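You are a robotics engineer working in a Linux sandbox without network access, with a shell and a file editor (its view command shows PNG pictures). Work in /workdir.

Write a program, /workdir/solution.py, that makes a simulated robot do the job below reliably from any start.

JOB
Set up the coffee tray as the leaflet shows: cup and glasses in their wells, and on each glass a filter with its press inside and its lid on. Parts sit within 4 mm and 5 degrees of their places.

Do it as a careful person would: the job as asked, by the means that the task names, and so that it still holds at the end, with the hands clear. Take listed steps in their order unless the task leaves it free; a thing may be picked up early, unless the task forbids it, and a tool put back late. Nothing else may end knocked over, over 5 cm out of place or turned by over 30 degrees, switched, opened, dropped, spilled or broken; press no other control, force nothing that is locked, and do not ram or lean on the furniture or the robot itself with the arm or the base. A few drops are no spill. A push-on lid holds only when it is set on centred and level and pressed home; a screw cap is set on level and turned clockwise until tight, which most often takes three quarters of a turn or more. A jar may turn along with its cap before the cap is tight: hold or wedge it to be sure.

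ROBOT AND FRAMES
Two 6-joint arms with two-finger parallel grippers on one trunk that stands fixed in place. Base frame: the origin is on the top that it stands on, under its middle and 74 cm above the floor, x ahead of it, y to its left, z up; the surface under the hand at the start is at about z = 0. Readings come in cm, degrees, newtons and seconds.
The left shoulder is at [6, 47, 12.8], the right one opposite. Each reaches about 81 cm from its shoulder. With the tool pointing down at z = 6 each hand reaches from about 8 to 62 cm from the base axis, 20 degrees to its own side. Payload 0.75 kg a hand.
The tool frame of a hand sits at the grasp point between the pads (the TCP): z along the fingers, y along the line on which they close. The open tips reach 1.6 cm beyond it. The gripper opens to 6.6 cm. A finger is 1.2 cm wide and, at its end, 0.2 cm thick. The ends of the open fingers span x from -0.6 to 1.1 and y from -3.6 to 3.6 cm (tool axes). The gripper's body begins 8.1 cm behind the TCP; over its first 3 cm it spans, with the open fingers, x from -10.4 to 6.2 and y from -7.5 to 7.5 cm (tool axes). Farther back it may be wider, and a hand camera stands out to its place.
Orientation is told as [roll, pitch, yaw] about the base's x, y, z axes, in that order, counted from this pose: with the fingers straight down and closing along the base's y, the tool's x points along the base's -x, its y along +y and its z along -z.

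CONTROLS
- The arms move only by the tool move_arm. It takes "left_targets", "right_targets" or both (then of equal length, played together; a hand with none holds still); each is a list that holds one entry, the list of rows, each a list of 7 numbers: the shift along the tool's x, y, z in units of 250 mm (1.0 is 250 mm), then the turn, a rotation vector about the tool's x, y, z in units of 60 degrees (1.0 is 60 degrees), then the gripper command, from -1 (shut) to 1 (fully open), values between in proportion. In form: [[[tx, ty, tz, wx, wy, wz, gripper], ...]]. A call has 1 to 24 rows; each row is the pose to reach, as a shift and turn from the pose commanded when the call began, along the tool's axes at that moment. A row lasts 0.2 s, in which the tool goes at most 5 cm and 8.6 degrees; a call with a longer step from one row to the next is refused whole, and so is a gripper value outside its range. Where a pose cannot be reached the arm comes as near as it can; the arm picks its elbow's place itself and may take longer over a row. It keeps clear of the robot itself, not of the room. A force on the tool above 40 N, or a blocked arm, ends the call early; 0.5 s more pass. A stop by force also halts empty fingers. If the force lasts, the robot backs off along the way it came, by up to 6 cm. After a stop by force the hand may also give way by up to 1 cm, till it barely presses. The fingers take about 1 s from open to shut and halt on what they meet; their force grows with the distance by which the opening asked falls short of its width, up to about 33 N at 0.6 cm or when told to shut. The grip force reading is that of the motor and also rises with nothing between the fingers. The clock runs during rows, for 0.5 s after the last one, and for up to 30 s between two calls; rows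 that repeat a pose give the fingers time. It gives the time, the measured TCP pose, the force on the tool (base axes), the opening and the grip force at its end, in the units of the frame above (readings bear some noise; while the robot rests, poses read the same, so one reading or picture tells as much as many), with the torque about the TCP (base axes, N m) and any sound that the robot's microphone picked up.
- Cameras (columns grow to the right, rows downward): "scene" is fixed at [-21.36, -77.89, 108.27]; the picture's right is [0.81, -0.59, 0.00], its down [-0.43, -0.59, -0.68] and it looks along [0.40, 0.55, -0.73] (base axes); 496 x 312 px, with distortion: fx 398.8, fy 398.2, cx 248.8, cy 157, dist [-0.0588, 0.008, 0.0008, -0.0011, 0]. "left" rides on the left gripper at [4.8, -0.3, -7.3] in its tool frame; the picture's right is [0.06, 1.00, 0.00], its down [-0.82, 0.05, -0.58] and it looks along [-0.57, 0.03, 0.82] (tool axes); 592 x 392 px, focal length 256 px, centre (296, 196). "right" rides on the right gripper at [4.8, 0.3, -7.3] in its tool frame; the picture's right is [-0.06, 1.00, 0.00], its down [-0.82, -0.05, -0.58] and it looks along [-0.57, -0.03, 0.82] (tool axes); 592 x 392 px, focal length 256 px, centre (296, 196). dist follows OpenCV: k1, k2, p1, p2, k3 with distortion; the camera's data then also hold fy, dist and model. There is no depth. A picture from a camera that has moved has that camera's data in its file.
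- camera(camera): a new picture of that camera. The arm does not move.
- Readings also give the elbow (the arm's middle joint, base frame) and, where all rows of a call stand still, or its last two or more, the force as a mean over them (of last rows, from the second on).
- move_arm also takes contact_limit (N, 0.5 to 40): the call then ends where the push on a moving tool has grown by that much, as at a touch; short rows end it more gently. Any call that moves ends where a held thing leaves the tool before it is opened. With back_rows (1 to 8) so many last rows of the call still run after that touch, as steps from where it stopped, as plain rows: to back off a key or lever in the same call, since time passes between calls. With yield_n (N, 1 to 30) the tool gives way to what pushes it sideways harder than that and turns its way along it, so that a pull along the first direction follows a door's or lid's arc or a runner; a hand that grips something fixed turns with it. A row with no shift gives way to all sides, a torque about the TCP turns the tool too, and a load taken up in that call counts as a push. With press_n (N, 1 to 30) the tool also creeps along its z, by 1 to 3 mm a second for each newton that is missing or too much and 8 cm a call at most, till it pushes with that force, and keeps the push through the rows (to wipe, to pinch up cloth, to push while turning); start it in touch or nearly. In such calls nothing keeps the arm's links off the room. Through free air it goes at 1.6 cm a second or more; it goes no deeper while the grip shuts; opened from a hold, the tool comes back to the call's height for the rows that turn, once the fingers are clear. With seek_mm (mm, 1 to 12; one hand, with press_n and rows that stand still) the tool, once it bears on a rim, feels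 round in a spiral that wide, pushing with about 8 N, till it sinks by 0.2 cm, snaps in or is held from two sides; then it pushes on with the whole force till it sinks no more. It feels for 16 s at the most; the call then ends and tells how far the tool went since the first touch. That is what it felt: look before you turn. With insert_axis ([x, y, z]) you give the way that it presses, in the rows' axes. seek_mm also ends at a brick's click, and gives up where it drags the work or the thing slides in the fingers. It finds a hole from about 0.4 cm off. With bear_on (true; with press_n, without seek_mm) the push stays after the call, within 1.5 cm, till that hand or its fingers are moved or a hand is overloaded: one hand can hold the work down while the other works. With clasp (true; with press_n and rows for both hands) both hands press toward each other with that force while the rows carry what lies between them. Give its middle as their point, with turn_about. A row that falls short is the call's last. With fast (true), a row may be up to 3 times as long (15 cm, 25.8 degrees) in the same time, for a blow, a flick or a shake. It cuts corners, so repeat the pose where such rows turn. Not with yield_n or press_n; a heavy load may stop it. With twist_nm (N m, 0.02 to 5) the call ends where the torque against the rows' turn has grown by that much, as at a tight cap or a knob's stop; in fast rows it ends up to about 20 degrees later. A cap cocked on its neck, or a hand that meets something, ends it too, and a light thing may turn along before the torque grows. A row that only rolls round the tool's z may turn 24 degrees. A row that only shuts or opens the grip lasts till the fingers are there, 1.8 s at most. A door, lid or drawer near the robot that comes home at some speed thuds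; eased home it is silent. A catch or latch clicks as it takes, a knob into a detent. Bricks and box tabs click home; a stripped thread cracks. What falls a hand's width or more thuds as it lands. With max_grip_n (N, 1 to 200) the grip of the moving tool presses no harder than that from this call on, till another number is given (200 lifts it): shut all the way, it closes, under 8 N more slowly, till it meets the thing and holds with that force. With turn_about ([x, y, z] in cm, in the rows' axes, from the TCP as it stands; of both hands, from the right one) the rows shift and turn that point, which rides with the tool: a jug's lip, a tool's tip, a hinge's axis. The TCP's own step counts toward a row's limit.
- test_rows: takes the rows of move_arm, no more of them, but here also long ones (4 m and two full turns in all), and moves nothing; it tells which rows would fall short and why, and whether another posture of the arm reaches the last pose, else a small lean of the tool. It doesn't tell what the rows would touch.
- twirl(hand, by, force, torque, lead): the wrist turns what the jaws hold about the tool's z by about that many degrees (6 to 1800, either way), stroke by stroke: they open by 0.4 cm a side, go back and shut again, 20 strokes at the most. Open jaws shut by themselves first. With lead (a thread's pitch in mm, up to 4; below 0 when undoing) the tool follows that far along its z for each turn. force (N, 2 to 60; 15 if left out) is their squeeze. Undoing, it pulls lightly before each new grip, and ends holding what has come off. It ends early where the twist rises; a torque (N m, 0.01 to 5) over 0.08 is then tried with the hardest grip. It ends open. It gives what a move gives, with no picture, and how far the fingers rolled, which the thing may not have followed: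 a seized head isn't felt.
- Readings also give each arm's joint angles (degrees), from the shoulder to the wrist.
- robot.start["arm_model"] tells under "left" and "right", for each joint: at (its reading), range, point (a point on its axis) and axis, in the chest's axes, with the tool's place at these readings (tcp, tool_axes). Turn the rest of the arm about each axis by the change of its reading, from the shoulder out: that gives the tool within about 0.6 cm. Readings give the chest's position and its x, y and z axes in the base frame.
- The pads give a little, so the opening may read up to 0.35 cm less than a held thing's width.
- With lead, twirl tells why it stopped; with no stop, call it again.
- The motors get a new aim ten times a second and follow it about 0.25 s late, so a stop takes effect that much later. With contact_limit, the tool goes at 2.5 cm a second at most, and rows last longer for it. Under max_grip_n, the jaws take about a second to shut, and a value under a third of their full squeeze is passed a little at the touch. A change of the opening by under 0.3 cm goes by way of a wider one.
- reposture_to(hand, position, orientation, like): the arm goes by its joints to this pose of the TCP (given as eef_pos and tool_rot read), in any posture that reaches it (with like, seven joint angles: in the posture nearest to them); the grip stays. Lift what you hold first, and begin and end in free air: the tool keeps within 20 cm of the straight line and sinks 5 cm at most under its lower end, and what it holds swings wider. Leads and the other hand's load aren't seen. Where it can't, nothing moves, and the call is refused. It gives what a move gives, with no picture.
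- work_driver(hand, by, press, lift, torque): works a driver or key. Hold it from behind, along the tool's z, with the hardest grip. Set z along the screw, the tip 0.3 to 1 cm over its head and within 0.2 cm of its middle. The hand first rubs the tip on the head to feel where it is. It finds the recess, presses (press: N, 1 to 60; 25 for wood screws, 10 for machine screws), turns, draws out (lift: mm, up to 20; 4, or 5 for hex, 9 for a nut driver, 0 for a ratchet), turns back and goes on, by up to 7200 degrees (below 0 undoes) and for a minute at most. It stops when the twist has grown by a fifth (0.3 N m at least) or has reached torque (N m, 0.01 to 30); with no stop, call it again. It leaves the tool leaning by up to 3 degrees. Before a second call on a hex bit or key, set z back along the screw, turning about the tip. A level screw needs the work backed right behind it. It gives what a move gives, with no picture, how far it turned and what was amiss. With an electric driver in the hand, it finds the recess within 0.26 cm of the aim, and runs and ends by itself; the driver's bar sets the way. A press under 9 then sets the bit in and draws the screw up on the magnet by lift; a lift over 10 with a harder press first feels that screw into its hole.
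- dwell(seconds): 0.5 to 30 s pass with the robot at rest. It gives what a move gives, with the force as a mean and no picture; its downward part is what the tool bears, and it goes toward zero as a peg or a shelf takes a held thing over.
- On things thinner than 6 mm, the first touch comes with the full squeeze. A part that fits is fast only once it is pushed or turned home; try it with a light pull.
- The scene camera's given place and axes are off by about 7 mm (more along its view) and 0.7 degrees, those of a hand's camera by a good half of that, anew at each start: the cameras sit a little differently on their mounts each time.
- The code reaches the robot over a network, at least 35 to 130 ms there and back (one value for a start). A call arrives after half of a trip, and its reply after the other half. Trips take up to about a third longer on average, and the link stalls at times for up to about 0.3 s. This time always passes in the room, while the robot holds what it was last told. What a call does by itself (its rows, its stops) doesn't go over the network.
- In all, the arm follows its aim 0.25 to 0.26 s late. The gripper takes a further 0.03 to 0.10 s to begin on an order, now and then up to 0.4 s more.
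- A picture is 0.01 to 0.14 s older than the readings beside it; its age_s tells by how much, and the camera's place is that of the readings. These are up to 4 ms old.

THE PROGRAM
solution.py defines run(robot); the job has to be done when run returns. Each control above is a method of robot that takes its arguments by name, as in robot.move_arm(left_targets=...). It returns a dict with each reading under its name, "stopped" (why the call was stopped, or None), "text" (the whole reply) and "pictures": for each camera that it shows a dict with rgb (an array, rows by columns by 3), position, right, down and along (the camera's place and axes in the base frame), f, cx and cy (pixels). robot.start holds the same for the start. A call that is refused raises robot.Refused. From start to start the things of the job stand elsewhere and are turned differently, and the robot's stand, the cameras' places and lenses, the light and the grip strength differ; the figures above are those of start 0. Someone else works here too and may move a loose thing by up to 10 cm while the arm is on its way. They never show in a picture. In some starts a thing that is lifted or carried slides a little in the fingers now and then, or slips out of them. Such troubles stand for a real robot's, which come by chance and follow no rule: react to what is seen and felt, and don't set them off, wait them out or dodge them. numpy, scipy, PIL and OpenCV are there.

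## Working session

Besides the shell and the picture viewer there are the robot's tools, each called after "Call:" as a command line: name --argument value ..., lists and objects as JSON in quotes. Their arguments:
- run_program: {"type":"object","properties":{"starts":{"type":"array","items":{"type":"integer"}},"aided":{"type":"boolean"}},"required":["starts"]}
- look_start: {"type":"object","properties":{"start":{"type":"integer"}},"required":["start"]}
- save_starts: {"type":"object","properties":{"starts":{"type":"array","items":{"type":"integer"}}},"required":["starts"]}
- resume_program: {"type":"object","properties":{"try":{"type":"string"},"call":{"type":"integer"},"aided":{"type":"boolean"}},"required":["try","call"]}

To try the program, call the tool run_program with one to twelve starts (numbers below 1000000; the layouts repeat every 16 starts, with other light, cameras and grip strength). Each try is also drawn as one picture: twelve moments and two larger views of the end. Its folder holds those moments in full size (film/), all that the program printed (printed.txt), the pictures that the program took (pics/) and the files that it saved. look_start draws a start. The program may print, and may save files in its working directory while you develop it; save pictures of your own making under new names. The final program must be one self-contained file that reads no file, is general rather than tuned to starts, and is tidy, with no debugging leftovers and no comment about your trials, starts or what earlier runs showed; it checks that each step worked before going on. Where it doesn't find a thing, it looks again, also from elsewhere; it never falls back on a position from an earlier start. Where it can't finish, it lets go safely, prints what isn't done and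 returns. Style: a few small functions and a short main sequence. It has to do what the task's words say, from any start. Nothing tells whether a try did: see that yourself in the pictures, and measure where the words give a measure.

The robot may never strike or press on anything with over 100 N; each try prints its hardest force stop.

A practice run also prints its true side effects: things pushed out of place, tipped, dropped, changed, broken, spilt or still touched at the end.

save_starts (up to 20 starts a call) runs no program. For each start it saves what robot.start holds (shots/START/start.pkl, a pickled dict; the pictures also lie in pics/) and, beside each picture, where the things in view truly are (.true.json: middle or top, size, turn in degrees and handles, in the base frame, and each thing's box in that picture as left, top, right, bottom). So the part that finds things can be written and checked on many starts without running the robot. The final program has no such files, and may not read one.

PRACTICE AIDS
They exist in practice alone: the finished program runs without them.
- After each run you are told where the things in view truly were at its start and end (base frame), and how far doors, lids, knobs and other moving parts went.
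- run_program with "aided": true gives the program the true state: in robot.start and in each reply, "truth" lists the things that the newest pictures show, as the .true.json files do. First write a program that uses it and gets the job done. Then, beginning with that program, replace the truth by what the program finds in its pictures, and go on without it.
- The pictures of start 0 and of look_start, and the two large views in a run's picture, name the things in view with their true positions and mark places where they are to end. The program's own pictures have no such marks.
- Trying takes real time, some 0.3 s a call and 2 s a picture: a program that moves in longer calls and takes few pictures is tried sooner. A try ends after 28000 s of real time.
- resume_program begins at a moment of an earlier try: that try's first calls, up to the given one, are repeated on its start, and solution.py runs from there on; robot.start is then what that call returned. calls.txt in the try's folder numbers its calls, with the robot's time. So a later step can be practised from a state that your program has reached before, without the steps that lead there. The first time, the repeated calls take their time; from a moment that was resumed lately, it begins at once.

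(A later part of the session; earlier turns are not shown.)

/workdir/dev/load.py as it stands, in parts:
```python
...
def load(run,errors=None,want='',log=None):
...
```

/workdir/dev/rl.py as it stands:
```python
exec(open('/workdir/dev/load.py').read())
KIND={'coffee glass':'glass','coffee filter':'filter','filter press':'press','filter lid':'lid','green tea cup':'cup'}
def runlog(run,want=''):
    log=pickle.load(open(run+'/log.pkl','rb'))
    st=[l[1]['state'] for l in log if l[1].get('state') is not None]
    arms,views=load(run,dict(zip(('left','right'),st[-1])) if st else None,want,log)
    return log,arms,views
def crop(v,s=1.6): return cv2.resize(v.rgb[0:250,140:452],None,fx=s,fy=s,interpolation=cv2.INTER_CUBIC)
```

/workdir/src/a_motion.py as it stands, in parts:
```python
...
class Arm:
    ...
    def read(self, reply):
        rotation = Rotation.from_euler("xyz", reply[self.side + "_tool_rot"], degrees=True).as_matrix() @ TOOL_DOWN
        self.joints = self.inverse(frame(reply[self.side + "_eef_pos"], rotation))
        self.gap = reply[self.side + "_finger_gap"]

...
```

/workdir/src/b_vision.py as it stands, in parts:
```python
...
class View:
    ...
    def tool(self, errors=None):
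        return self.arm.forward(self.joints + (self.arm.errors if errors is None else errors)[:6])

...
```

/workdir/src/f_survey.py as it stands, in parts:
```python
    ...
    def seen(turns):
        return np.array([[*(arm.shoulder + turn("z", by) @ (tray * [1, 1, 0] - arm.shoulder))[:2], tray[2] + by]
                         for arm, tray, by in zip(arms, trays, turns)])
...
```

Call:
run_program --starts '[3,4,8,9,10,11,12,13,14,15]' --aided true

```text
start 3: the program ran to its end; ended at 489 s after 328 calls; force stops 0; side effects: none; picture: runs/015_start3/film.png
truly, at the start (base frame, cm): coffee tray middle [27.5, 7.3, 0.8], turned 9.0 degrees; coffee glass middle [37.3, 25.9, 3.9], turned -86.0 degrees; coffee filter middle [24.9, 24.7, 2.9], turned -124.0 degrees; filter press middle [52.5, 32.6, 1.9], turned 80.0 degrees; filter lid middle [11.7, 27.3, 1.7], turned -23.0 degrees; coffee glass middle [51.2, -29.2, 3.9], turned -146.0 degrees; coffee filter middle [26.7, -20.0, 2.9], turned 125.0 degrees; filter press middle [25.0, -32.4, 1.9], turned -91.0 degrees; filter lid middle [35.4, -32.6, 1.7], turned -6.0 degrees; green tea cup middle [4.8, -13.1, 2.2], turned -180.0 degrees; leaflet middle [59.7, 2.7, 13.3], turned -81.0 degrees
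truly, at the end (base frame, cm): coffee tray middle [27.5, 7.3, 0.8], turned 9.0 degrees; coffee glass middle [35.7, 9.6, 4.7], turned -104.0 degrees; coffee filter middle [35.7, 9.7, 10.8], turned -127.0 degrees; filter lid middle [35.7, 9.8, 14.7], turned -1.0 degrees; coffee glass middle [19.0, 6.8, 4.7], turned -91.0 degrees; coffee filter middle [19.0, 6.8, 10.8], turned 149.0 degrees; filter lid middle [19.0, 6.8, 14.7], turned 44.0 degrees; green tea cup middle [28.0, 4.4, 3.0], turned -151.0 degrees

start 4: the program ran to its end; ended at 474 s after 318 calls; force stops 0; side effects: none; picture: runs/015_start4/film.png
truly, at the start (base frame, cm): coffee tray middle [42.3, -4.8, 0.8], turned -86.0 degrees; coffee glass middle [37.0, 16.9, 3.9], turned -101.0 degrees; coffee filter middle [49.9, 37.8, 2.9], turned -128.0 degrees; filter press middle [45.4, 22.6, 1.9], turned 71.0 degrees; filter lid middle [29.6, 33.1, 1.7], turned 23.0 degrees; coffee glass middle [56.6, -31.4, 3.9], turned 15.0 degrees; coffee filter middle [37.6, -34.9, 2.9], turned 45.0 degrees; filter press middle [24.2, -18.1, 1.9], turned 157.0 degrees; filter lid middle [14.1, -34.5, 1.7], turned -92.0 degrees; green tea cup middle [28.2, 5.7, 2.2], turned 84.0 degrees; leaflet middle [67.5, 4.5, 13.3], turned -90.0 degrees
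truly, at the end (base frame, cm): coffee tray middle [42.3, -4.8, 0.8], turned -86.0 degrees; coffee glass middle [42.8, 3.8, 4.7], turned -107.0 degrees; coffee filter middle [42.7, 3.9, 10.8], turned -166.0 degrees; filter lid middle [42.7, 3.9, 14.7], turned 3.0 degrees; coffee glass middle [43.9, -13.2, 4.7], turned 40.0 degrees; coffee filter middle [44.0, -13.2, 10.8], turned 66.0 degrees; filter lid middle [43.9, -13.1, 14.7], turned -109.0 degrees; green tea cup middle [39.6, -4.9, 3.0], turned 68.0 degrees

start 8: the program ran to its end; ended at 739 s after 522 calls; force stops 0; side effects: none; picture: runs/015_start8/film.png
truly, at the start (base frame, cm): coffee tray middle [31.2, 4.5, 0.8], turned -96.0 degrees; coffee glass middle [51.0, 31.4, 3.9], turned 21.0 degrees; coffee filter middle [15.0, 19.8, 2.9], turned -164.0 degrees; filter press middle [36.6, 28.9, 1.9], turned 104.0 degrees; filter lid middle [11.9, 34.7, 1.7], turned -82.0 degrees; coffee glass middle [6.9, -10.6, 3.9], turned -156.0 degrees; coffee filter middle [18.6, -30.7, 2.9], turned 9.0 degrees; filter press middle [37.4, -24.7, 1.9], turned 128.0 degrees; filter lid middle [45.8, -27.2, 1.7], turned -167.0 degrees; green tea cup middle [18.7, -18.6, 2.2], turned -119.0 degrees; leaflet middle [59.3, 3.8, 13.3], turned -92.0 degrees
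truly, at the end (base frame, cm): coffee tray middle [31.2, 4.5, 0.8], turned -96.0 degrees; coffee glass middle [33.0, 12.9, 4.7], turned -27.0 degrees; coffee filter middle [32.9, 12.8, 10.8], turned -144.0 degrees; filter lid middle [32.8, 12.9, 14.7], turned -67.0 degrees; coffee glass middle [31.4, -4.0, 4.7], turned 176.0 degrees; coffee filter middle [31.3, -4.1, 10.8], turned 21.0 degrees; filter lid middle [31.2, -4.0, 14.7], turned -135.0 degrees; green tea cup middle [28.5, 4.8, 3.0], turned -117.0 degrees
press the press did not go into its place
lid the lid slipped out of the fingers
lid a lid was not found
lid a lid was not found

start 9: the program ran to its end; ended at 457 s after 318 calls; force stops 0; side effects: none; picture: runs/015_start9/film.png
truly, at the start (base frame, cm): coffee tray middle [25.5, 3.5, 0.8], turned -89.0 degrees; coffee glass middle [31.4, 48.9, 3.9], turned -56.0 degrees; coffee filter middle [5.2, 22.5, 2.9], turned 117.0 degrees; filter press middle [37.9, 17.8, 1.9], turned 72.0 degrees; filter lid middle [30.3, 25.9, 1.7], turned 102.0 degrees; coffee glass middle [38.0, -23.0, 3.9], turned -137.0 degrees; coffee filter middle [49.9, -24.7, 2.9], turned 175.0 degrees; filter press middle [29.2, -15.7, 1.9], turned -79.0 degrees; filter lid middle [28.0, -24.2, 1.7], turned -113.0 degrees; green tea cup middle [11.0, -3.1, 2.2], turned 27.0 degrees; leaflet middle [59.2, 2.5, 13.3], turned -90.0 degrees
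truly, at the end (base frame, cm): coffee tray middle [25.5, 3.5, 0.8], turned -89.0 degrees; coffee glass middle [26.4, 12.0, 4.7], turned -119.0 degrees; coffee filter middle [26.2, 12.0, 10.8], turned 149.0 degrees; filter lid middle [26.1, 12.0, 14.7], turned 82.0 degrees; coffee glass middle [26.6, -5.0, 4.7], turned -110.0 degrees; coffee filter middle [26.6, -4.9, 10.8], turned -134.0 degrees; filter lid middle [26.6, -5.0, 14.7], turned -96.0 degrees; green tea cup middle [22.7, 3.5, 3.0], turned 16.0 degrees

start 10: the program ran to its end; ended at 596 s after 409 calls; force stops 0; side effects: none; picture: runs/015_start10/film.png
truly, at the start (base frame, cm): coffee tray middle [33.1, -11.2, 0.8], turned -97.0 degrees; coffee glass middle [43.3, 29.0, 3.9], turned -121.0 degrees; filter press middle [46.4, 10.5, 1.9], turned -24.0 degrees; filter lid middle [24.4, 15.9, 1.7], turned 102.0 degrees; coffee glass middle [41.5, -44.4, 3.9], turned -108.0 degrees; coffee filter middle [42.7, -33.7, 2.9], turned 86.0 degrees; filter press middle [15.8, -34.9, 1.9], turned 77.0 degrees; filter lid middle [14.5, -18.6, 1.7], turned -76.0 degrees; leaflet middle [64.6, -18.1, 13.3], turned -85.0 degrees
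truly, at the end (base frame, cm): coffee tray middle [33.1, -11.2, 0.8], turned -97.0 degrees; coffee filter middle [35.2, -3.0, 10.8], turned -18.0 degrees; filter lid middle [35.1, -3.1, 14.7], turned 105.0 degrees; coffee glass middle [33.1, -19.7, 4.7], turned -65.0 degrees; coffee filter middle [33.0, -19.7, 10.8], turned 124.0 degrees; filter lid middle [33.0, -19.7, 14.7], turned -103.0 degrees; green tea cup middle [30.3, -10.7, 3.0], turned 101.0 degrees
filter the filter is not where it was

start 11: the program ran to its end; ended at 550 s after 373 calls; force stops 0; side effects: none; picture: runs/015_start11/film.png
truly, at the start (base frame, cm): coffee tray middle [32.0, -4.7, 0.8], turned -110.0 degrees; coffee glass middle [50.7, 25.2, 3.9], turned -29.0 degrees; coffee filter middle [36.8, 21.1, 2.9], turned -142.0 degrees; filter press middle [32.9, 35.3, 1.9], turned -71.0 degrees; filter lid middle [13.3, 30.9, 1.7], turned 160.0 degrees; coffee glass middle [43.5, -41.9, 3.9], turned -85.0 degrees; coffee filter middle [24.1, -27.6, 2.9], turned -97.0 degrees; filter press middle [5.0, -25.7, 1.9], turned -89.0 degrees; filter lid middle [5.1, -10.4, 1.7], turned 161.0 degrees; green tea cup middle [34.3, -32.4, 2.2], turned 177.0 degrees; leaflet middle [59.4, -8.3, 13.3], turned -92.0 degrees
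truly, at the end (base frame, cm): coffee tray middle [32.0, -4.7, 0.8], turned -110.0 degrees; coffee glass middle [35.7, 3.0, 4.7], turned -64.0 degrees; coffee filter middle [35.6, 3.1, 10.8], turned -158.0 degrees; filter lid middle [35.6, 3.1, 14.7], turned 173.0 degrees; coffee glass middle [30.1, -13.0, 4.7], turned -25.0 degrees; coffee filter middle [30.2, -13.0, 10.8], turned -91.0 degrees; filter lid middle [30.2, -13.0, 14.7], turned 134.0 degrees; green tea cup middle [29.4, -3.7, 3.0], turned -149.0 degrees
glass the glass is not where it was

start 12: the program ran to its end; ended at 483 s after 335 calls; force stops 0; side effects: none; picture: runs/015_start12/film.png
truly, at the start (base frame, cm): coffee tray middle [23.5, -1.0, 0.8], turned 54.0 degrees; coffee glass middle [44.3, 0.3, 3.9], turned 71.0 degrees; coffee filter middle [20.1, 26.3, 2.9], turned -113.0 degrees; filter press middle [38.0, 19.5, 1.9], turned 153.0 degrees; filter lid middle [38.2, 33.2, 1.7], turned 131.0 degrees; coffee glass middle [39.7, -32.4, 3.9], turned -180.0 degrees; coffee filter middle [31.6, -23.0, 2.9], turned -90.0 degrees; filter press middle [22.7, -33.5, 1.9], turned 172.0 degrees; filter lid middle [43.9, -15.3, 1.7], turned -117.0 degrees; green tea cup middle [17.1, -23.4, 2.2], turned -150.0 degrees; leaflet middle [63.0, 4.5, 13.3], turned -95.0 degrees
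truly, at the end (base frame, cm): coffee tray middle [23.5, -1.0, 0.8], turned 54.0 degrees; coffee glass middle [27.7, 6.5, 4.7], turned 60.0 degrees; coffee filter middle [27.8, 6.4, 10.8], turned -119.0 degrees; filter lid middle [27.8, 6.4, 14.7], turned 93.0 degrees; coffee glass middle [17.6, -7.2, 4.7], turned -130.0 degrees; coffee filter middle [17.7, -7.3, 10.8], turned -60.0 degrees; filter lid middle [17.7, -7.3, 14.7], turned -84.0 degrees; green tea cup middle [25.8, -2.8, 3.0], turned -149.0 degrees

start 13: the program ran to its end; ended at 652 s after 464 calls; force stops 0; side effects: none; picture: runs/015_start13/film.png
truly, at the start (base frame, cm): coffee tray middle [41.1, -4.7, 0.8], turned -93.0 degrees; coffee glass middle [53.4, 24.3, 3.9], turned -144.0 degrees; coffee filter middle [20.2, 1.1, 2.9], turned 25.0 degrees; filter press middle [37.8, 24.8, 1.9], turned 93.0 degrees; filter lid middle [33.4, 36.8, 1.7], turned 69.0 degrees; coffee glass middle [56.2, -40.8, 3.9], turned -61.0 degrees; coffee filter middle [27.0, -38.1, 2.9], turned -122.0 degrees; filter press middle [40.2, -30.0, 1.9], turned 28.0 degrees; filter lid middle [52.8, -25.2, 1.7], turned 4.0 degrees; green tea cup middle [18.4, -15.5, 2.2], turned -52.0 degrees; leaflet middle [70.3, -6.9, 13.3], turned -94.0 degrees
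truly, at the end (base frame, cm): coffee tray middle [41.2, -4.7, 0.8], turned -93.0 degrees; coffee glass middle [42.6, 3.7, 4.7], turned -172.0 degrees; coffee filter middle [42.5, 3.7, 10.8], turned 53.0 degrees; filter lid middle [42.4, 3.7, 14.7], turned 39.0 degrees; coffee glass middle [41.7, -13.2, 4.7], turned -25.0 degrees; coffee filter middle [41.7, -13.2, 10.8], turned -103.0 degrees; filter lid middle [41.6, -13.2, 14.7], turned 24.0 degrees; green tea cup middle [38.3, -4.5, 3.0], turned -68.0 degrees
press the press did not go into its place

start 14: the program ran to its end; ended at 826 s after 566 calls; force stops 0; side effects: none; picture: runs/015_start14/film.png
truly, at the start (base frame, cm): coffee tray middle [44.0, 8.0, 0.8], turned -87.0 degrees; coffee glass middle [51.0, 36.5, 3.9], turned -146.0 degrees; coffee filter middle [16.0, 15.0, 2.9], turned 165.0 degrees; filter press middle [48.8, 49.5, 1.9], turned 35.0 degrees; filter lid middle [38.8, 32.2, 1.7], turned 161.0 degrees; coffee glass middle [39.7, -40.4, 3.9], turned -57.0 degrees; coffee filter middle [47.3, -17.2, 2.9], turned -127.0 degrees; filter press middle [33.9, -22.5, 1.9], turned 82.0 degrees; filter lid middle [35.7, -31.2, 1.7], turned -94.0 degrees; green tea cup middle [22.8, -11.4, 2.2], turned 68.0 degrees; leaflet middle [68.1, -0.4, 13.3], turned -98.0 degrees
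truly, at the end (base frame, cm): coffee tray middle [44.0, 8.0, 0.8], turned -87.0 degrees; coffee glass middle [44.6, 16.5, 4.7], turned -171.0 degrees; coffee filter middle [44.5, 16.5, 10.8], turned -162.0 degrees; filter lid middle [44.4, 16.5, 14.7], turned 153.0 degrees; coffee glass middle [45.5, -0.5, 4.7], turned -7.0 degrees; coffee filter middle [45.6, -0.4, 10.8], turned -112.0 degrees; filter lid middle [45.6, -0.4, 14.7], turned -75.0 degrees; green tea cup middle [41.2, 7.8, 3.0], turned 90.0 degrees
glass the glass is not where it was
press the press did not go into its place
press the press did not go into its place

start 15: the program ran to its end; ended at 553 s after 372 calls; force stops 0; side effects: none; picture: runs/015_start15/film.png
truly, at the start (base frame, cm): coffee tray middle [33.6, -6.8, 0.8], turned -89.0 degrees; coffee glass middle [58.9, 19.2, 3.9], turned 138.0 degrees; coffee filter middle [20.8, 24.6, 2.9], turned 128.0 degrees; filter press middle [45.8, -13.7, 1.9], turned 38.0 degrees; filter lid middle [39.1, 21.6, 1.7], turned -57.0 degrees; coffee glass middle [42.4, -45.2, 3.9], turned -37.0 degrees; coffee filter middle [29.4, -29.2, 2.9], turned -62.0 degrees; filter press middle [45.3, -32.4, 1.9], turned 90.0 degrees; filter lid middle [5.8, -23.1, 1.7], turned 9.0 degrees; green tea cup middle [18.9, 7.5, 2.2], turned -43.0 degrees; leaflet middle [62.6, -13.2, 13.3], turned -91.0 degrees
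truly, at the end (base frame, cm): coffee tray middle [33.6, -6.8, 0.8], turned -89.0 degrees; coffee glass middle [34.5, 1.7, 4.7], turned 108.0 degrees; coffee filter middle [34.6, 1.7, 10.8], turned 127.0 degrees; filter lid middle [34.6, 1.8, 14.7], turned -75.0 degrees; coffee glass middle [34.9, -15.2, 4.7], turned 9.0 degrees; coffee filter middle [34.9, -15.2, 10.8], turned -42.0 degrees; filter lid middle [34.9, -15.3, 14.7], turned -34.0 degrees; green tea cup middle [30.8, -6.9, 3.0], turned -61.0 degrees
filter the filter is not where it was
```

```bash
cd /workdir && cat > dev/ev.py <<'E'
"""judge aided runs from the last truth of every thing"""
import sys,glob,pickle,numpy as np
Z={'green tea cup':.8,'coffee glass':.8,'coffee filter':7.9,'filter press':10.5,'filter lid':13.05}
C={'green tea cup':3.0,'coffee glass':4.7,'coffee filter':10.8,'filter press':12.4,'filter lid':14.7}
def judge(run):
    log=pickle.load(open(run+'/log.pkl','rb')); notes=open(run+'/notes.txt').read().split('\n'); seen={}
    T=[t for l in log if l[0]=='camera' for t in l[2].get('truth',[])]
    tr=[t for t in T if t['name']=='coffee tray']
    if not tr: return 'unaided'
    tr=tr[-1]; a=np.radians(tr['yaw']); R=np.array([[np.cos(a),-np.sin(a)],[np.sin(a),np.cos(a)]]); W=[tr['centre'][:2]+R@w for w in ((8.5,1),(-8.5,1),(0,-2.8))]
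    for t in T:
        if t['name'] in Z and abs(t['centre'][2]-C[t['name']])<1.2:
            d=[np.hypot(*(w-t['centre'][:2])) for w in W]; k=int(np.argmin(d))
            if d[k]<1.5: seen[k,list(Z).index(t['name'])]=(d[k],t['centre'][2]-C[t['name']],t['tilt'])
    return '%d '%len(seen)+' '.join('%s%.1f%s'%('cgfpl'[k[1]],10*v[0],'' if abs(v[1])<.16 and v[2]<2 else '(dz%.1f t%d)'%v[1:]) for k,v in sorted(seen.items()))+' | '+'; '.join(n.replace('SETBACK the','') for n in notes if 'SETBACK' in n or 'Error' in n)[:150]
for pat in sys.argv[1:]:
    for r in sorted(glob.glob('/workdir/runs/%s_*'%pat),key=lambda r:int(r.split('start')[1])): print(r.split('start')[-1],judge(r))
E
python3 dev/ev.py 015; awk '/^[0-9]+ press/{p=1} /SETBACK/{if(p)exit} p' runs/015_start13/notes.txt | grep -v "refine" | tail -42 | cut -c1-100
```

```text
3 9 g0.4 f0.9 p1.9 l1.9 g1.7 f1.7 p3.9 l1.7 c1.5 | 
4 9 g0.1 f1.1 p0.1 l1.1 g1.1 f1.5 p1.8 l1.5 c1.3 | 
8 9 g1.1 f0.4 p0.6 l1.2 g1.0 f1.9 p2.9 l2.9 c0.8 | 292  press did not go into its place; 444  lid slipped out of the fingers; 485 SETBACK a lid was not found; 523 SETBACK a lid was not found
9 9 g0.5 f0.9 p0.5 l0.5 g0.5 f1.5 p2.5 l2.5 c0.5 | 
10 9 g0.7 f0.8 p0.8 l0.8 g0.7 f1.4 p0.3 l2.2 c1.6 | 165  filter is not where it was
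11 9 g0.7 f1.7 p1.7 l1.7 g1.6 f2.9 p2.9 l2.9 c0.5 | 98  glass is not where it was
12 9 g0.4 f1.3 p0.7 l1.3 g1.3 f0.1 p0.9 l0.1 c1.6 | 
13 9 g0.7 f0.7 p1.6 l1.6 g0.6 f1.5 p2.8 l2.5 c1.2 | 293  press did not go into its place
14 9 g0.9 f1.6 p1.7 l1.6 g0.6 f0.7 p1.6 l1.6 c0.5 | 96  glass is not where it was; 326  press did not go into its place; 428  press did not go into its place
15 9 g1.7 f1.7 p1.5 l1.5 g0.5 f1.5 p2.5 l1.7 c0.5 | 156  filter is not where it was
237 press right 0 0 0 1.68 None
243   pin press [-0.03  0.   -0.01] 0.73
243   over 0 [0.55 0.09 0.44]
245   pin press [ 0.04 -0.02  0.02] 0.81
245   over 1 [ 0.05  0.06 -0.14]
247   pin press [-0.01  0.   -0.02] 0.86
247   miss [0.04 0.07 0.08]
250   held [ 0.15  0.    0.07 -0.03 -1.41 -0.  ] 0.84 1.05
252   held [-0.01 -0.01  0.07 -0.23 -0.6  -0.  ] 0.66 1.05
252   pin filter [0.02 0.02 0.02] 0.88
256   held [-0.05 -0.01  0.07 -0.02  0.4   0.  ] 0.49 1.05
256   over 0 [-0.09  0.11  0.3 ]
258   held [-0.   -0.    0.01 -0.01 -0.04 -0.  ] 0.5 1.05
258   over 1 [-0.06  0.03  0.22]
260   held [ 0.01  0.02 -0.    0.14 -0.08 -0.  ] 0.46 1.05
260   over 2 [ 0.07 -0.12 -0.08]
262   held [ 0.03 -0.01 -0.03 -0.03 -0.23 -0.  ] 0.36 1.05
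262   over 3 [-0.05  0.03 -0.35]
264   held [ 0.27  0.01 -0.05 -0.01 -1.77 -0.  ] 0.16 1.05
264   down [0.21 0.3  0.02] 1.88
266   held [-0.28  0.    0.06  0.09  2.05 -0.  ] 0.64 1.05
268   held [ 0.02  0.    0.04  0.13 -0.63 -0.  ] 0.8 1.05
268   pin filter [-0.15 -0.19  0.04] 0.97
272   held [-0.03 -0.01  0.01 -0.1   0.41  0.  ] 0.47 1.05
272   over 0 [-0.01  0.04  0.02]
274   held [ 0.06  0.01 -0.06  0.02 -0.34  0.  ] 0.39 1.05
274   over 1 [-0.07 -0.01  0.01]
276   held [-0.03  0.01  0.02  0.08  0.16 -0.  ] 0.4 1.05
276   over 2 [ 0.02 -0.   -0.18]
278   held [ 0.3   0.   -0.09  0.03 -2.02 -0.  ] 0.15 1.05
278   down [ 0.3   0.34 -0.09] 2.24
280   held [-0.31 -0.01  0.09  0.02  2.26 -0.  ] 0.61 1.05
282   held [ 0.02  0.01  0.05  0.04 -0.73 -0.  ] 0.8 1.05
282   pin filter [0.05 0.01 0.01] 0.95
286   held [-0.02  0.   -0.02  0.03  0.41  0.  ] 0.46 1.05
286   over 0 [-0.02 -0.07  0.15]
288   held [-0.02 -0.01 -0.   -0.13  0.31  0.  ] 0.48 1.05
288   over 1 [0.   0.06 0.12]
290   held [ 0.02  0.   -0.01  0.06 -0.18  0.  ] 0.45 1.05
290   over 2 [ 0.04 -0.02 -0.1 ]
292   held [ 0.21  0.01 -0.04  0.04 -1.09  0.  ] 0.12 1.05
292   down [ 0.21  0.23 -0.02] 1.41
```

```bash
cd /workdir && cat > dev/bias.py <<'E'
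exec(open('/workdir/dev/rl.py').read())
N={v:k for k,v in KIND.items()}; UNDER={'filter':'glass','press':'filter','lid':'filter'}; C={'cup':3.0,'glass':4.7,'filter':10.8,'press':12.4,'lid':14.7}
out={}
for r in sum([glob.glob('runs/%s_*'%p) for p in sys.argv[1:]],[]):
    log,arms,views=runlog(r,'e'); last={}
    def get(v,k,at):
        c=[t for t in v.truth if t['name']==N[k] and abs(t['centre'][2]-C[k])<.3 and np.hypot(*(t['centre'][:2]-at))<3]
        return np.array(c[0]['centre'][:2]) if c else None
    for v in views:
        if v.tag.startswith('peek'): peek=v
        if v.tag.startswith('after') and v.tag.split()[1] in UNDER:
            k=v.tag.split()[1]; at=v.tool()[:2,3]; y=v.tool()[:2,1]; y/=np.linalg.norm(y); M=np.array([[y[1],-y[0]],y])
            p,u0,u1=get(v,k,at),get(peek,UNDER[k],at),get(v,UNDER[k],at)
            if p is not None and u0 is not None:
                out.setdefault((k,'to peeked base'),[]).append(M@(p-u0))
                if u1 is not None: out.setdefault((k,'base moved'),[]).append(M@(u1-u0))
for k,d in out.items(): d=10*np.array(d); print(k,len(d),d.mean(0),d.std(0),np.hypot(*d.T).max().round(1))
E
python3 dev/bias.py 013 015; cat runs/015_*/notes.txt | grep -A2 "  down" | grep after | sed 's/[][]/ /g' | awk '{print $3,$4,$5,$6,$7,$8}' | paste - - - | head -32
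```

```text
('filter', 'to peeked base') 28 [ 0.56 -0.21] [ 0.64  0.72] 2.0
('filter', 'base moved') 28 [ 0.05 -0.  ] [ 0.26  0.01] 1.4
('press', 'to peeked base') 26 [-0.92 -0.16] [ 1.03  0.61] 2.8
('press', 'base moved') 26 [-0.42 -0.05] [ 1.02  0.41] 2.2
('lid', 'to peeked base') 25 [-0.21  0.18] [ 0.59  0.79] 1.4
('lid', 'base moved') 25 [ 0.04  0.1 ] [ 0.42  0.42] 1.4
-0. 0.06 0.1 0.16 0.94 True	0.02 0.03 0.08 0.39 0.94 True	0. -0.05 -0.05 0.09 0.96 True
-0.11 0.01 0.02 0.1 0.97 True	0. -0.07 -0.01 0.56 0.95 True	0.03 -0.01 0.01 0.06 0.1 True
-0.09 0.03 -0. 0.38 0.09 True	0.02 0.05 -0.2 0.86 0.72 True	0.02 -0.09 -0.16 0.53 0.82 True
-0. 0.02 0.08 0.31 0.93 True	0.03 0.1 0.04 0.19 0.96 True	-0. 0.04 -0.06 0.21 0.97 True
0.05 0.03 -0. 0.51 0.96 True	0.03 -0. 0.03 0.32 0.98 True	-0.04 -0.07 -0. 0.15 0.09 True
0. -0.16 0.01 0.22 0.06 True	0.01 0.12 -0.15 0.72 0.74 True	-0.04 0.03 -0.15 0.35 0.82 True
-0.03 -0.11 0.12 0.79 0.85 True	-0.06 0.03 0. 0.29 0.75 True	-0.07 0.01 0.11 0.13 0.95 True
0.05 -0.02 -0.13 0.61 0.96 True	-0.08 0.1 -0.22 0.89 0.9 True	-0.09 -0.08 0. 0.06 0.09 True
-0.05 0.1 0. 0.15 0.06 True	-0.04 0.04 0. 0.37 0.44 True	0.02 -0.02 -0.09 0.57 0.56 True
-0.02 0.05 0.09 0.38 0.96 True	0.01 0.03 0.03 0.18 0.97 True	0.01 -0.03 -0.01 0.48 0.98 True
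0.01 0.02 -0.07 0.44 0.98 True	-0.1 0.02 -0. 0.74 0.96 True	-0.15 -0.02 0.16 0.78 0.71 True
0.24 0.08 0.01 0.34 0.12 True	-0.19 -0.16 -0.01 0.37 0.01 True	0.01 0.04 -0.24 0.97 0.73 True
0.03 -0.07 -0.06 0.61 0.78 True	0.01 0.06 0.14 0.96 0.82 True	0.03 -0.03 0.08 0.39 0.79 True
0.02 -0.01 0.08 0.06 0.85 True	0. -0.02 -0.13 0.58 0.77 True	-0.02 -0.07 -0.1 0.79 0.96 True
0.15 0.08 0.02 0.24 0.11 True	-0.09 -0.02 -0.02 1.48 0.75 True	-0.05 -0.07 0.01 1.53 0.76 True
0.06 -0.1 0. 0.16 0.07 True	0.06 0.15 -0.1 0.26 0.73 True	0.02 -0.01 -0.12 0.83 0.5 True
-0.04 -0.08 0.09 0.18 0.97 True	0.07 0.08 0.03 0.18 0.98 False	0.07 -0.1 -0.02 0.54 0.96 True
0.06 0.04 0.07 0.12 0.96 True	-0.06 -0.06 -0.08 0.26 0.95 True	0.17 -0.02 0.01 0.25 0.15 True
-0.05 0.13 0.02 0.28 0.0 True	-0.01 -0.04 -0.21 0.79 0.71 True	0.14 0.1 -0.11 0.93 0.72 True
0.07 0.02 0.16 0.61 0.83 True	-0.02 -0.03 0.13 0.27 0.83 True	0.05 0.01 0.1 0.3 0.87 True
0.03 -0.03 -0.18 0.9 0.94 True	0.03 -0.05 -0.07 0.66 0.86 True	-0.11 0.02 -0.01 0.17 0.0 True
0.2 0.16 0. 0.4 0.0 True	0.02 0.03 -0.09 0.74 0.54 True	0.01 0.11 -0.03 0.45 0.63 True
0.1 -0. 0.27 0.58 0.84 True	0.02 -0.04 0.2 0.17 0.86 True	-0.02 0.03 0.05 0.38 0.82 True
0. 0.03 0.1 0.33 0.67 True	-0.02 0.1 -0.13 1.12 0.87 True	0.08 -0.02 0. 0.04 0.09 True
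0.13 -0.36 0.03 0.44 0.08 True	-0.02 0.08 -0.03 1.64 0.56 True	0.03 0.05 -0.05 0.38 0.57 True
0.1 0.05 0.1 0.2 0.93 True	0.05 0.08 -0.03 0.48 0.96 True	-0. 0.03 0.05 0.33 0.96 True
-0.06 -0.08 0.08 0.33 0.97 True	-0.05 0.01 -0.14 1.06 0.96 True	-0.13 0.09 -0.08 0.55 0.71 True
0.13 0.13 0.04 0.6 0.15 True	-0.08 -0.07 0. 0.15 0.1 True	-0.04 0.14 -0.15 0.4 0.79 True
0.05 0.03 0.15 0.38 0.88 True	-0.02 -0.03 0.06 0.09 0.88 True	0.01 -0.02 -0.03 0.29 0.87 True
-0.04 0.03 -0.08 0.53 0.91 True	-0.01 0.01 0.05 0.55 0.94 True	0.06 0.04 0. 0.14 0.0 True
-0.17 -0.04 -0. 0.67 0.1 True	0.01 -0.03 -0.09 0.52 0.68 True	-0.08 0.11 -0.04 0.14 0.52 True
```

```bash
cd /workdir; ls; wc -l src/*.py; cat build.sh; cat src/a_motion.py src/b_vision.py
```

```text
build.sh
dev
m_left.png
m_right.png
m_scene.png
pics
runs
shots
solution.py
src
start0
v.png
  191 src/a_motion.py
  131 src/b_vision.py
  167 src/c_parts.py
  108 src/d_tray.py
  136 src/e_room.py
   92 src/f_survey.py
  217 src/g_handle.py
   51 src/h_main.py
   23 src/rec.py
 1116 total
cd /workdir; cat src/[a-h]_*.py src/rec.py > solution.py
from collections import namedtuple

import cv2
import numpy as np
from scipy.optimize import least_squares
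from scipy.spatial.transform import Rotation

# ---------------------------------------------------------------- geometry (cm, degrees)

UP = np.array([0.0, 0.0, 1.0])
TOOL_DOWN = np.diag([-1.0, 1.0, -1.0])
WRIST_TO_TOOL = np.array([[0.0, 0.0, 1.0], [0.0, 1.0, 0.0], [-1.0, 0.0, 0.0]])
UPPER_ARM, FOREARM, HAND = np.array([6.0, 0.0, 30.0]), 30.0, 20.0
JOINT_LOW = np.array([-170, -98, 28, -100, 20, -165])     # well inside the limits and off the singular postures
JOINT_HIGH = np.array([170, 68, 172, 100, 122, 165])
OPEN_GAP = 6.6


def turn(axis, degrees):
    c, s = np.cos(np.radians(degrees)), np.sin(np.radians(degrees))
    i, j = {"x": (1, 2), "y": (2, 0), "z": (0, 1)}[axis]
    matrix = np.eye(3)
    matrix[i, i], matrix[i, j], matrix[j, i], matrix[j, j] = c, -s, s, c
    return matrix


def frame(position, rotation=np.eye(3)):
    pose = np.eye(4)
    pose[:3, :3], pose[:3, 3] = rotation, position
    return pose


def nudge(six):
    """The pose made of a shift and a rotation vector."""
    return frame(six[:3], cv2.Rodrigues(np.radians(six[3:]))[0])


def six_of(pose):
    return np.r_[pose[:3, 3], Rotation.from_matrix(pose[:3, :3]).as_rotvec(degrees=True)]


def apply(pose, points):
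    return np.asarray(points) @ pose[:3, :3].T + pose[:3, 3]


def lifted(pose, height):
    return frame(height * UP) @ pose


def tilt(pose):
    return np.degrees(np.arccos(np.clip(pose[2, 2], -1, 1)))


def tool_pose(position, yaw, lean=0.0):
    """Fingers closing level, the camera facing `yaw`, the fingertips leaning ahead by `lean`."""
    return frame(position, turn("z", yaw) @ turn("y", -lean) @ TOOL_DOWN)


def heading(yaw):
    return turn("z", yaw)[:, 0]


def wrap(degrees):
    return (degrees + 180) % 360 - 180


# ---------------------------------------------------------------- the arms

class Setback(Exception):
    """A step did not work out."""


class Arm:
    """One arm. All its poses are true poses: the readings put right by the calibration."""

    def __init__(self, robot, side):
        self.robot, self.side, self.sign = robot, side, 1 if side == "right" else -1
        start = robot.start
        self.shoulder = np.add(start["chest position"], start["arm_model"][side]["point"][1])
        self.errors = np.zeros(12)        # joint offsets, then the camera's shift and turn on its mount
        self.gap_asked = OPEN_GAP
        self.load, self.held = None, None      # the part in the fingers, and its pose in the tool's frame
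        self.read(start)
        self.mount = np.linalg.inv(self.forward(self.joints)) @ camera_pose(start["pictures"][side])

    def forward(self, q):
        rotation = turn("z", self.sign * q[0]) @ turn("y", q[1])
        position = self.shoulder + rotation @ UPPER_ARM
        rotation = rotation @ turn("y", q[2] - 90)
        position = position + FOREARM * rotation[:, 0]
        rotation = rotation @ turn("x", self.sign * q[3]) @ turn("y", q[4]) @ turn("x", self.sign * q[5])
        return frame(position + HAND * rotation[:, 0], rotation @ WRIST_TO_TOOL)

    def inverse(self, pose):
        wrist = pose[:3, 3] - HAND * pose[:3, 2] - self.shoulder
        upper, span = np.linalg.norm(UPPER_ARM), np.linalg.norm(wrist)
        cosines = [(span ** 2 - upper ** 2 - FOREARM ** 2) / (2 * upper * FOREARM),
                   (span ** 2 + upper ** 2 - FOREARM ** 2) / (2 * upper * span)]
        bend, lift = np.degrees(np.arccos(np.clip(cosines, -1, 1)))
        swing, drop, crook = np.degrees(np.arctan2([wrist[1], np.hypot(*wrist[:2]), UPPER_ARM[0]],
                                                   [wrist[0], wrist[2], UPPER_ARM[2]]))
        m = (turn("z", swing) @ turn("y", drop - lift + bend - 90)).T @ pose[:3, :3] @ WRIST_TO_TOOL.T
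        roll, pitch, spin = np.degrees(np.arctan2([m[1, 0], np.hypot(*m[1:, 0]), m[0, 1]], [-m[2, 0], m[0, 0], m[0, 2]]))
        return np.array([self.sign * swing, drop - lift - crook, bend + crook, self.sign * roll, pitch, self.sign * spin])

    def joints_for(self, pose):
        return self.inverse(pose) - self.errors[:6]

    def can_reach(self, pose):
        q = self.joints_for(pose)
        return bool(np.all((q > JOINT_LOW) & (q < JOINT_HIGH)))

    @property
    def pose(self):
        return self.forward(self.joints + self.errors[:6])

    def bearing(self, point):
        return np.degrees(np.arctan2(point[1] - self.shoulder[1], point[0] - self.shoulder[0]))

    def station(self, bearing, radius, height, twist=0.0, lean=0.0):
        """A pose given round the shoulder; `twist` is the yaw counted from the bearing."""
        return tool_pose(np.r_[(self.shoulder + radius * heading(bearing))[:2], height], bearing + twist, lean)

    def polar(self, pose):
        position, bearing = pose[:3, 3], self.bearing(pose[:3, 3])
        yaw = np.degrees(np.arctan2(-pose[0, 1], pose[1, 1]))
        lean = np.degrees(np.arctan2(-pose[2, 0], -pose[2, 2]))
        return np.array([bearing, np.hypot(*(position - self.shoulder)[:2]), position[2], wrap(yaw - bearing), lean])

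    def read(self, reply):
        rotation = Rotation.from_euler("xyz", reply[self.side + "_tool_rot"], degrees=True).as_matrix() @ TOOL_DOWN
        self.joints = self.inverse(frame(reply[self.side + "_eef_pos"], rotation))
        self.gap = reply[self.side + "_finger_gap"]

    def play(self, poses):
        """Go through these poses, a row each, or several where the step is long."""
        while poses:
            here, rows = np.linalg.inv(self.forward(self.joints)), [np.zeros(6)]
            while poses and len(rows) < 18:
                step = six_of(here @ self.forward(self.joints_for(poses[0])))
                share = max(np.linalg.norm((step - rows[-1])[:3]) / 4.5, np.linalg.norm((step - rows[-1])[3:]) / 7.8, 1)
                rows.append(rows[-1] + (step - rows[-1]) / share)
                poses = poses[1:] if share == 1 else poses
            grip = 2 * self.gap_asked / OPEN_GAP - 1
            rows = [[*(row / np.repeat([25, 60], 3)).tolist(), float(grip)] for row in rows[1:]]
            reply = self.robot.move_arm(**{self.side + "_targets": [rows]})
            self.read(reply)
            if self.load and self.gap < self.load.shape.width - 0.6:
                lost, self.load = self.load, None
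                raise Setback(f"the {lost.kind} slipped out of the fingers")
            if reply["stopped"]:
                raise Setback(f"the {self.side} arm was stopped: {reply['stopped']}")

    def arc(self, start, goal):
        """Poses along an eased arc round the shoulder, a row apart."""
        a, b = self.polar(start), self.polar(goal)
        travel = np.hypot(np.radians(b[0] - a[0]) * max(a[1], b[1]), np.hypot(*(b - a)[1:3]))
        turning = np.hypot(b[0] + b[3] - a[0] - a[3], b[4] - a[4])
        count = int(max(travel / 3.5, turning / 6.5)) + 3
        speed = np.minimum(1, np.minimum(np.arange(count) + 1, count - np.arange(count)) / 2.5)
        return [self.station(*(a + share * (b - a))) for share in np.cumsum(speed) / speed.sum()]

    def travel(self, *stops):
        self.play([pose for start, goal in zip((self.pose, *stops), stops) for pose in self.arc(start, goal)])

    def rise(self, height, pace=0.8):
        self.play([lifted(self.pose, step) for step in np.linspace(0, height, int(abs(height) / pace) + 2)[1:]])

    def aside(self, goal):
        return turn("z", self.bearing(goal[:3, 3])) @ [-1.5, -1.5 * self.sign, 1.5]

    def swoop(self, goal, drop=1.5):
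        """Come to `goal` from aside and above, the last `drop` straight down. All joints then slide the same
        way each time, so their friction repeats and the miss that one swoop reads is made good by the next."""
        offsets = [drop * UP + share * self.aside(goal) for share in (0.5, 1, 1, 2 / 3, 1 / 3)]
        offsets += [height * UP for height in np.linspace(drop, 0, int(drop / 0.5) + 1)]
        self.play([frame(offset) @ goal for offset in offsets])

    def grip(self, gap):
        self.gap_asked = gap
        self.play([self.pose] * 3)

    def look(self):
        view = View(self, self.robot.camera(camera=self.side)["pictures"][self.side])
        self.joints = view.joints
        return view


def camera_pose(picture):
    axes = np.array([picture["right"], picture["down"], picture["along"]], float).T
    return frame(picture["position"], Rotation.from_matrix(axes).as_matrix())


# ---------------------------------------------------------------- pictures

LIGHT, GREY, GREEN = 0, 1, 2      # the layers of a picture: log brightness, log blue/red, log green/red
BY_FINGER, BY_THING = 1, 2        # what hides a pixel
EDGE_STRENGTH = 0.05
WIDE = (20, 14, 9, 5, 3, 2, 2)    # how far, in pixels, the rounds of a fit seek edges
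FINGER = np.array([[-2.27, 0.61, -4.4], [-0.09, 0.01, 1.6], [0.9, 0.01, 1.59], [0.9, 0.17, 1.59], [1.42, 1.22, -0.91],
                   [-2.8, 0.7, -5.9], [2.2, 4.6, -3.0], [2.2, 4.6, -6.0]])      # corners; y counts from the pad


class View:
    """One picture of a hand camera."""

    def __init__(self, arm, picture):
        self.arm, self.gap = arm, arm.gap
        self.joints = arm.inverse(camera_pose(picture) @ np.linalg.inv(arm.mount))
        self.focal, self.centre = picture["f"], np.array([picture["cx"], picture["cy"]]) - 0.5
        self.rgb = picture["rgb"]
        red, green, blue = np.moveaxis(np.log(cv2.GaussianBlur(picture["rgb"].astype(np.float32), (0, 0), 0.7) + 12), 2, 0)
        self.layers = np.dstack([green, blue - red, green - red])
        self.hidden = np.zeros(red.shape, np.uint8)
        self.hide_fingers()

    def fingers(self):
        return [(FINGER + [0, self.gap / 2, 0]) * [1, side, 1] for side in (1, -1)]

    def hide_fingers(self):
        self.hidden[:] = 0
        for corners in self.fingers():
            self.hide(apply(self.tool(), corners), 3, BY_FINGER)

    def tool(self, errors=None):
        return self.arm.forward(self.joints + (self.arm.errors if errors is None else errors)[:6])

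    def camera(self, errors=None):
        return self.tool(errors) @ self.arm.mount @ nudge((self.arm.errors if errors is None else errors)[6:])

    def project(self, points, camera=None):
        camera = self.camera() if camera is None else camera
        local = (points - camera[:3, 3]) @ camera[:3, :3]
        return self.focal * local[..., :2] / np.maximum(local[..., 2:], 0.3) + self.centre

    def hide(self, points, margin, by=BY_THING):
        """Leave out what lies behind the convex body that these points span."""
        hull = cv2.convexHull(np.round(self.project(points)).astype(np.int32))
        cv2.fillConvexPoly(self.hidden, hull, by)
        cv2.polylines(self.hidden, [hull], True, by, 2 * margin)

    def before_fingers(self, points, camera):
        return apply(self.arm.mount @ np.linalg.inv(camera), points)[:, 2:] < 1.9

    def sample(self, pixels, before_fingers=False):
        """The layers at these pixels, and whether each is in plain sight."""
        pixels = pixels.astype(np.float32)
        values = cv2.remap(self.layers, pixels, None, cv2.INTER_LINEAR, borderMode=cv2.BORDER_REPLICATE)
        return values, cv2.remap(self.hidden, pixels, None, cv2.INTER_NEAREST, borderValue=BY_THING) <= BY_FINGER * before_fingers

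    def from_above(self, xs, ys, height):
        """The picture laid on the level plane at this height; rows go along y, columns along x."""
        return self.sample(self.project(np.dstack([*np.meshgrid(xs, ys), np.full((len(ys), len(xs)), height)])))

    def table_colour(self):
        values, seen = self.from_above(np.arange(0.0, 60), np.arange(-55.0, 55), 0)
        return np.median(values[seen], axis=0) if seen.any() else np.zeros(3)


# An outline is an array of rows [point, direction, contrast]. The contrast weighs the layers so that their sum
# grows from the left of the direction to its right, which for a ring is from the inside to the outside.

def ring(radius, height, contrast, centre=(0.0, 0.0), count=48):
    angles = np.linspace(0, 2 * np.pi, count, endpoint=False)
    c, s, zero = np.cos(angles), np.sin(angles), np.zeros(count)
    return np.c_[centre[0] + radius * c, centre[1] + radius * s, zero + height, -s, c, zero, np.tile(contrast, (count, 1))]


def line(start, end, contrast, count):
    along = np.subtract(end, start) / np.linalg.norm(np.subtract(end, start))
    return np.c_[np.linspace(start, end, count), np.tile([*along, *contrast], (count, 1))]


def placed(outline, pose):
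    return np.c_[apply(pose, outline[:, :3]), outline[:, 3:6] @ pose[:3, :3].T, outline[:, 6:]]


def trace(view, camera, outline):
    """The outline's pixels and its normals in the picture."""
    pixels = view.project(outline[:, :3], camera)
    along = view.project(outline[:, :3] + 0.01 * outline[:, 3:6], camera) - pixels
    return pixels, along[:, ::-1] * [-1, 1] / (np.linalg.norm(along, axis=1, keepdims=True) + 1e-9)


def find_edges(view, camera, outline, reach):
    """For each point of the outline the best edge within `reach` pixels: its pixel, normal, strength and visibility."""
    pixels, normals = trace(view, camera, outline)
    along = normals[:, ::-1] * [1, -1]
    steps = np.arange(-reach - 1.5, reach + 1.6, 0.5)
    lines = pixels[:, None] + steps[:, None] * normals[:, None]
    before_fingers = view.before_fingers(outline[:, :3], camera)
    samples = [view.sample(lines + aside * along[:, None], before_fingers) for aside in (0, -1.2, 1.2)]
    profile = np.einsum("nsk,nk->ns", sum(values for values, _ in samples) / 3, outline[:, 6:])
    in_sight = samples[0][1]
    rise = np.where(in_sight[:, 4:] & in_sight[:, :-4], profile[:, 4:] - profile[:, :-4], 0)
    best = 1 + (rise * (1 - 0.4 * (steps[2:-2] / (reach + 0.5)) ** 2))[:, 1:-1].argmax(1)
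    before, peak, after = (rise[np.arange(len(rise)), best + k] for k in (-1, 0, 1))
    offset = steps[2:-2][best] + 0.5 * np.clip((after - before) / (2 * np.maximum(2 * peak - before - after, 1e-6)), -1, 1)
    return pixels + offset[:, None] * normals, normals, peak, in_sight[:, len(steps) // 2]


def fit(sights, start, spread, reaches, prior=None):
    """Find the numbers x that lay outlines on the edges in pictures. `sights(x)` lists (view, camera pose, outline);
    `spread` is how far x is expected from `prior`. Returns x, how many points lie on an edge and how many are in sight."""
    def pixels(x):
        return np.vstack([view.project(outline[:, :3], camera) for view, camera, outline in sights(x)])
    x, spread = np.array(start, float), np.array(spread, float)
    prior = x.copy() if prior is None else prior
    for reach in reaches:
        found = [find_edges(*sight, reach) for sight in sights(x) if len(sight[2])]
        if not found:
            return x, 0, 0
        edges, normals, strength, seen = map(np.concatenate, zip(*found))
        trust, base = seen * np.clip(strength / EDGE_STRENGTH - 0.5, 0, 1), pixels(x)
        slopes = np.array([((pixels(x + 1e-3 * unit) - base) * normals).sum(1) for unit in np.diag(spread)]).T * 1e3
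        gaps, step = ((edges - base) * normals).sum(1), np.zeros(len(x))
        for scale in np.geomspace(reach, max(0.15 * reach, 0.4), 5):
            weights = trust / (1 + ((gaps - slopes @ step) / scale) ** 2) ** 2 / max(2 * scale, 1.5) ** 2
            step = np.linalg.solve(slopes.T @ (slopes * weights[:, None]) + np.eye(len(x)),
                                   slopes.T @ (weights * gaps) - (x - prior) / spread)
        x = x + step * spread
    return x, int(np.sum((np.abs(gaps - slopes @ step) < 0.8) & (trust > 0.5))), int(seen.sum())
```

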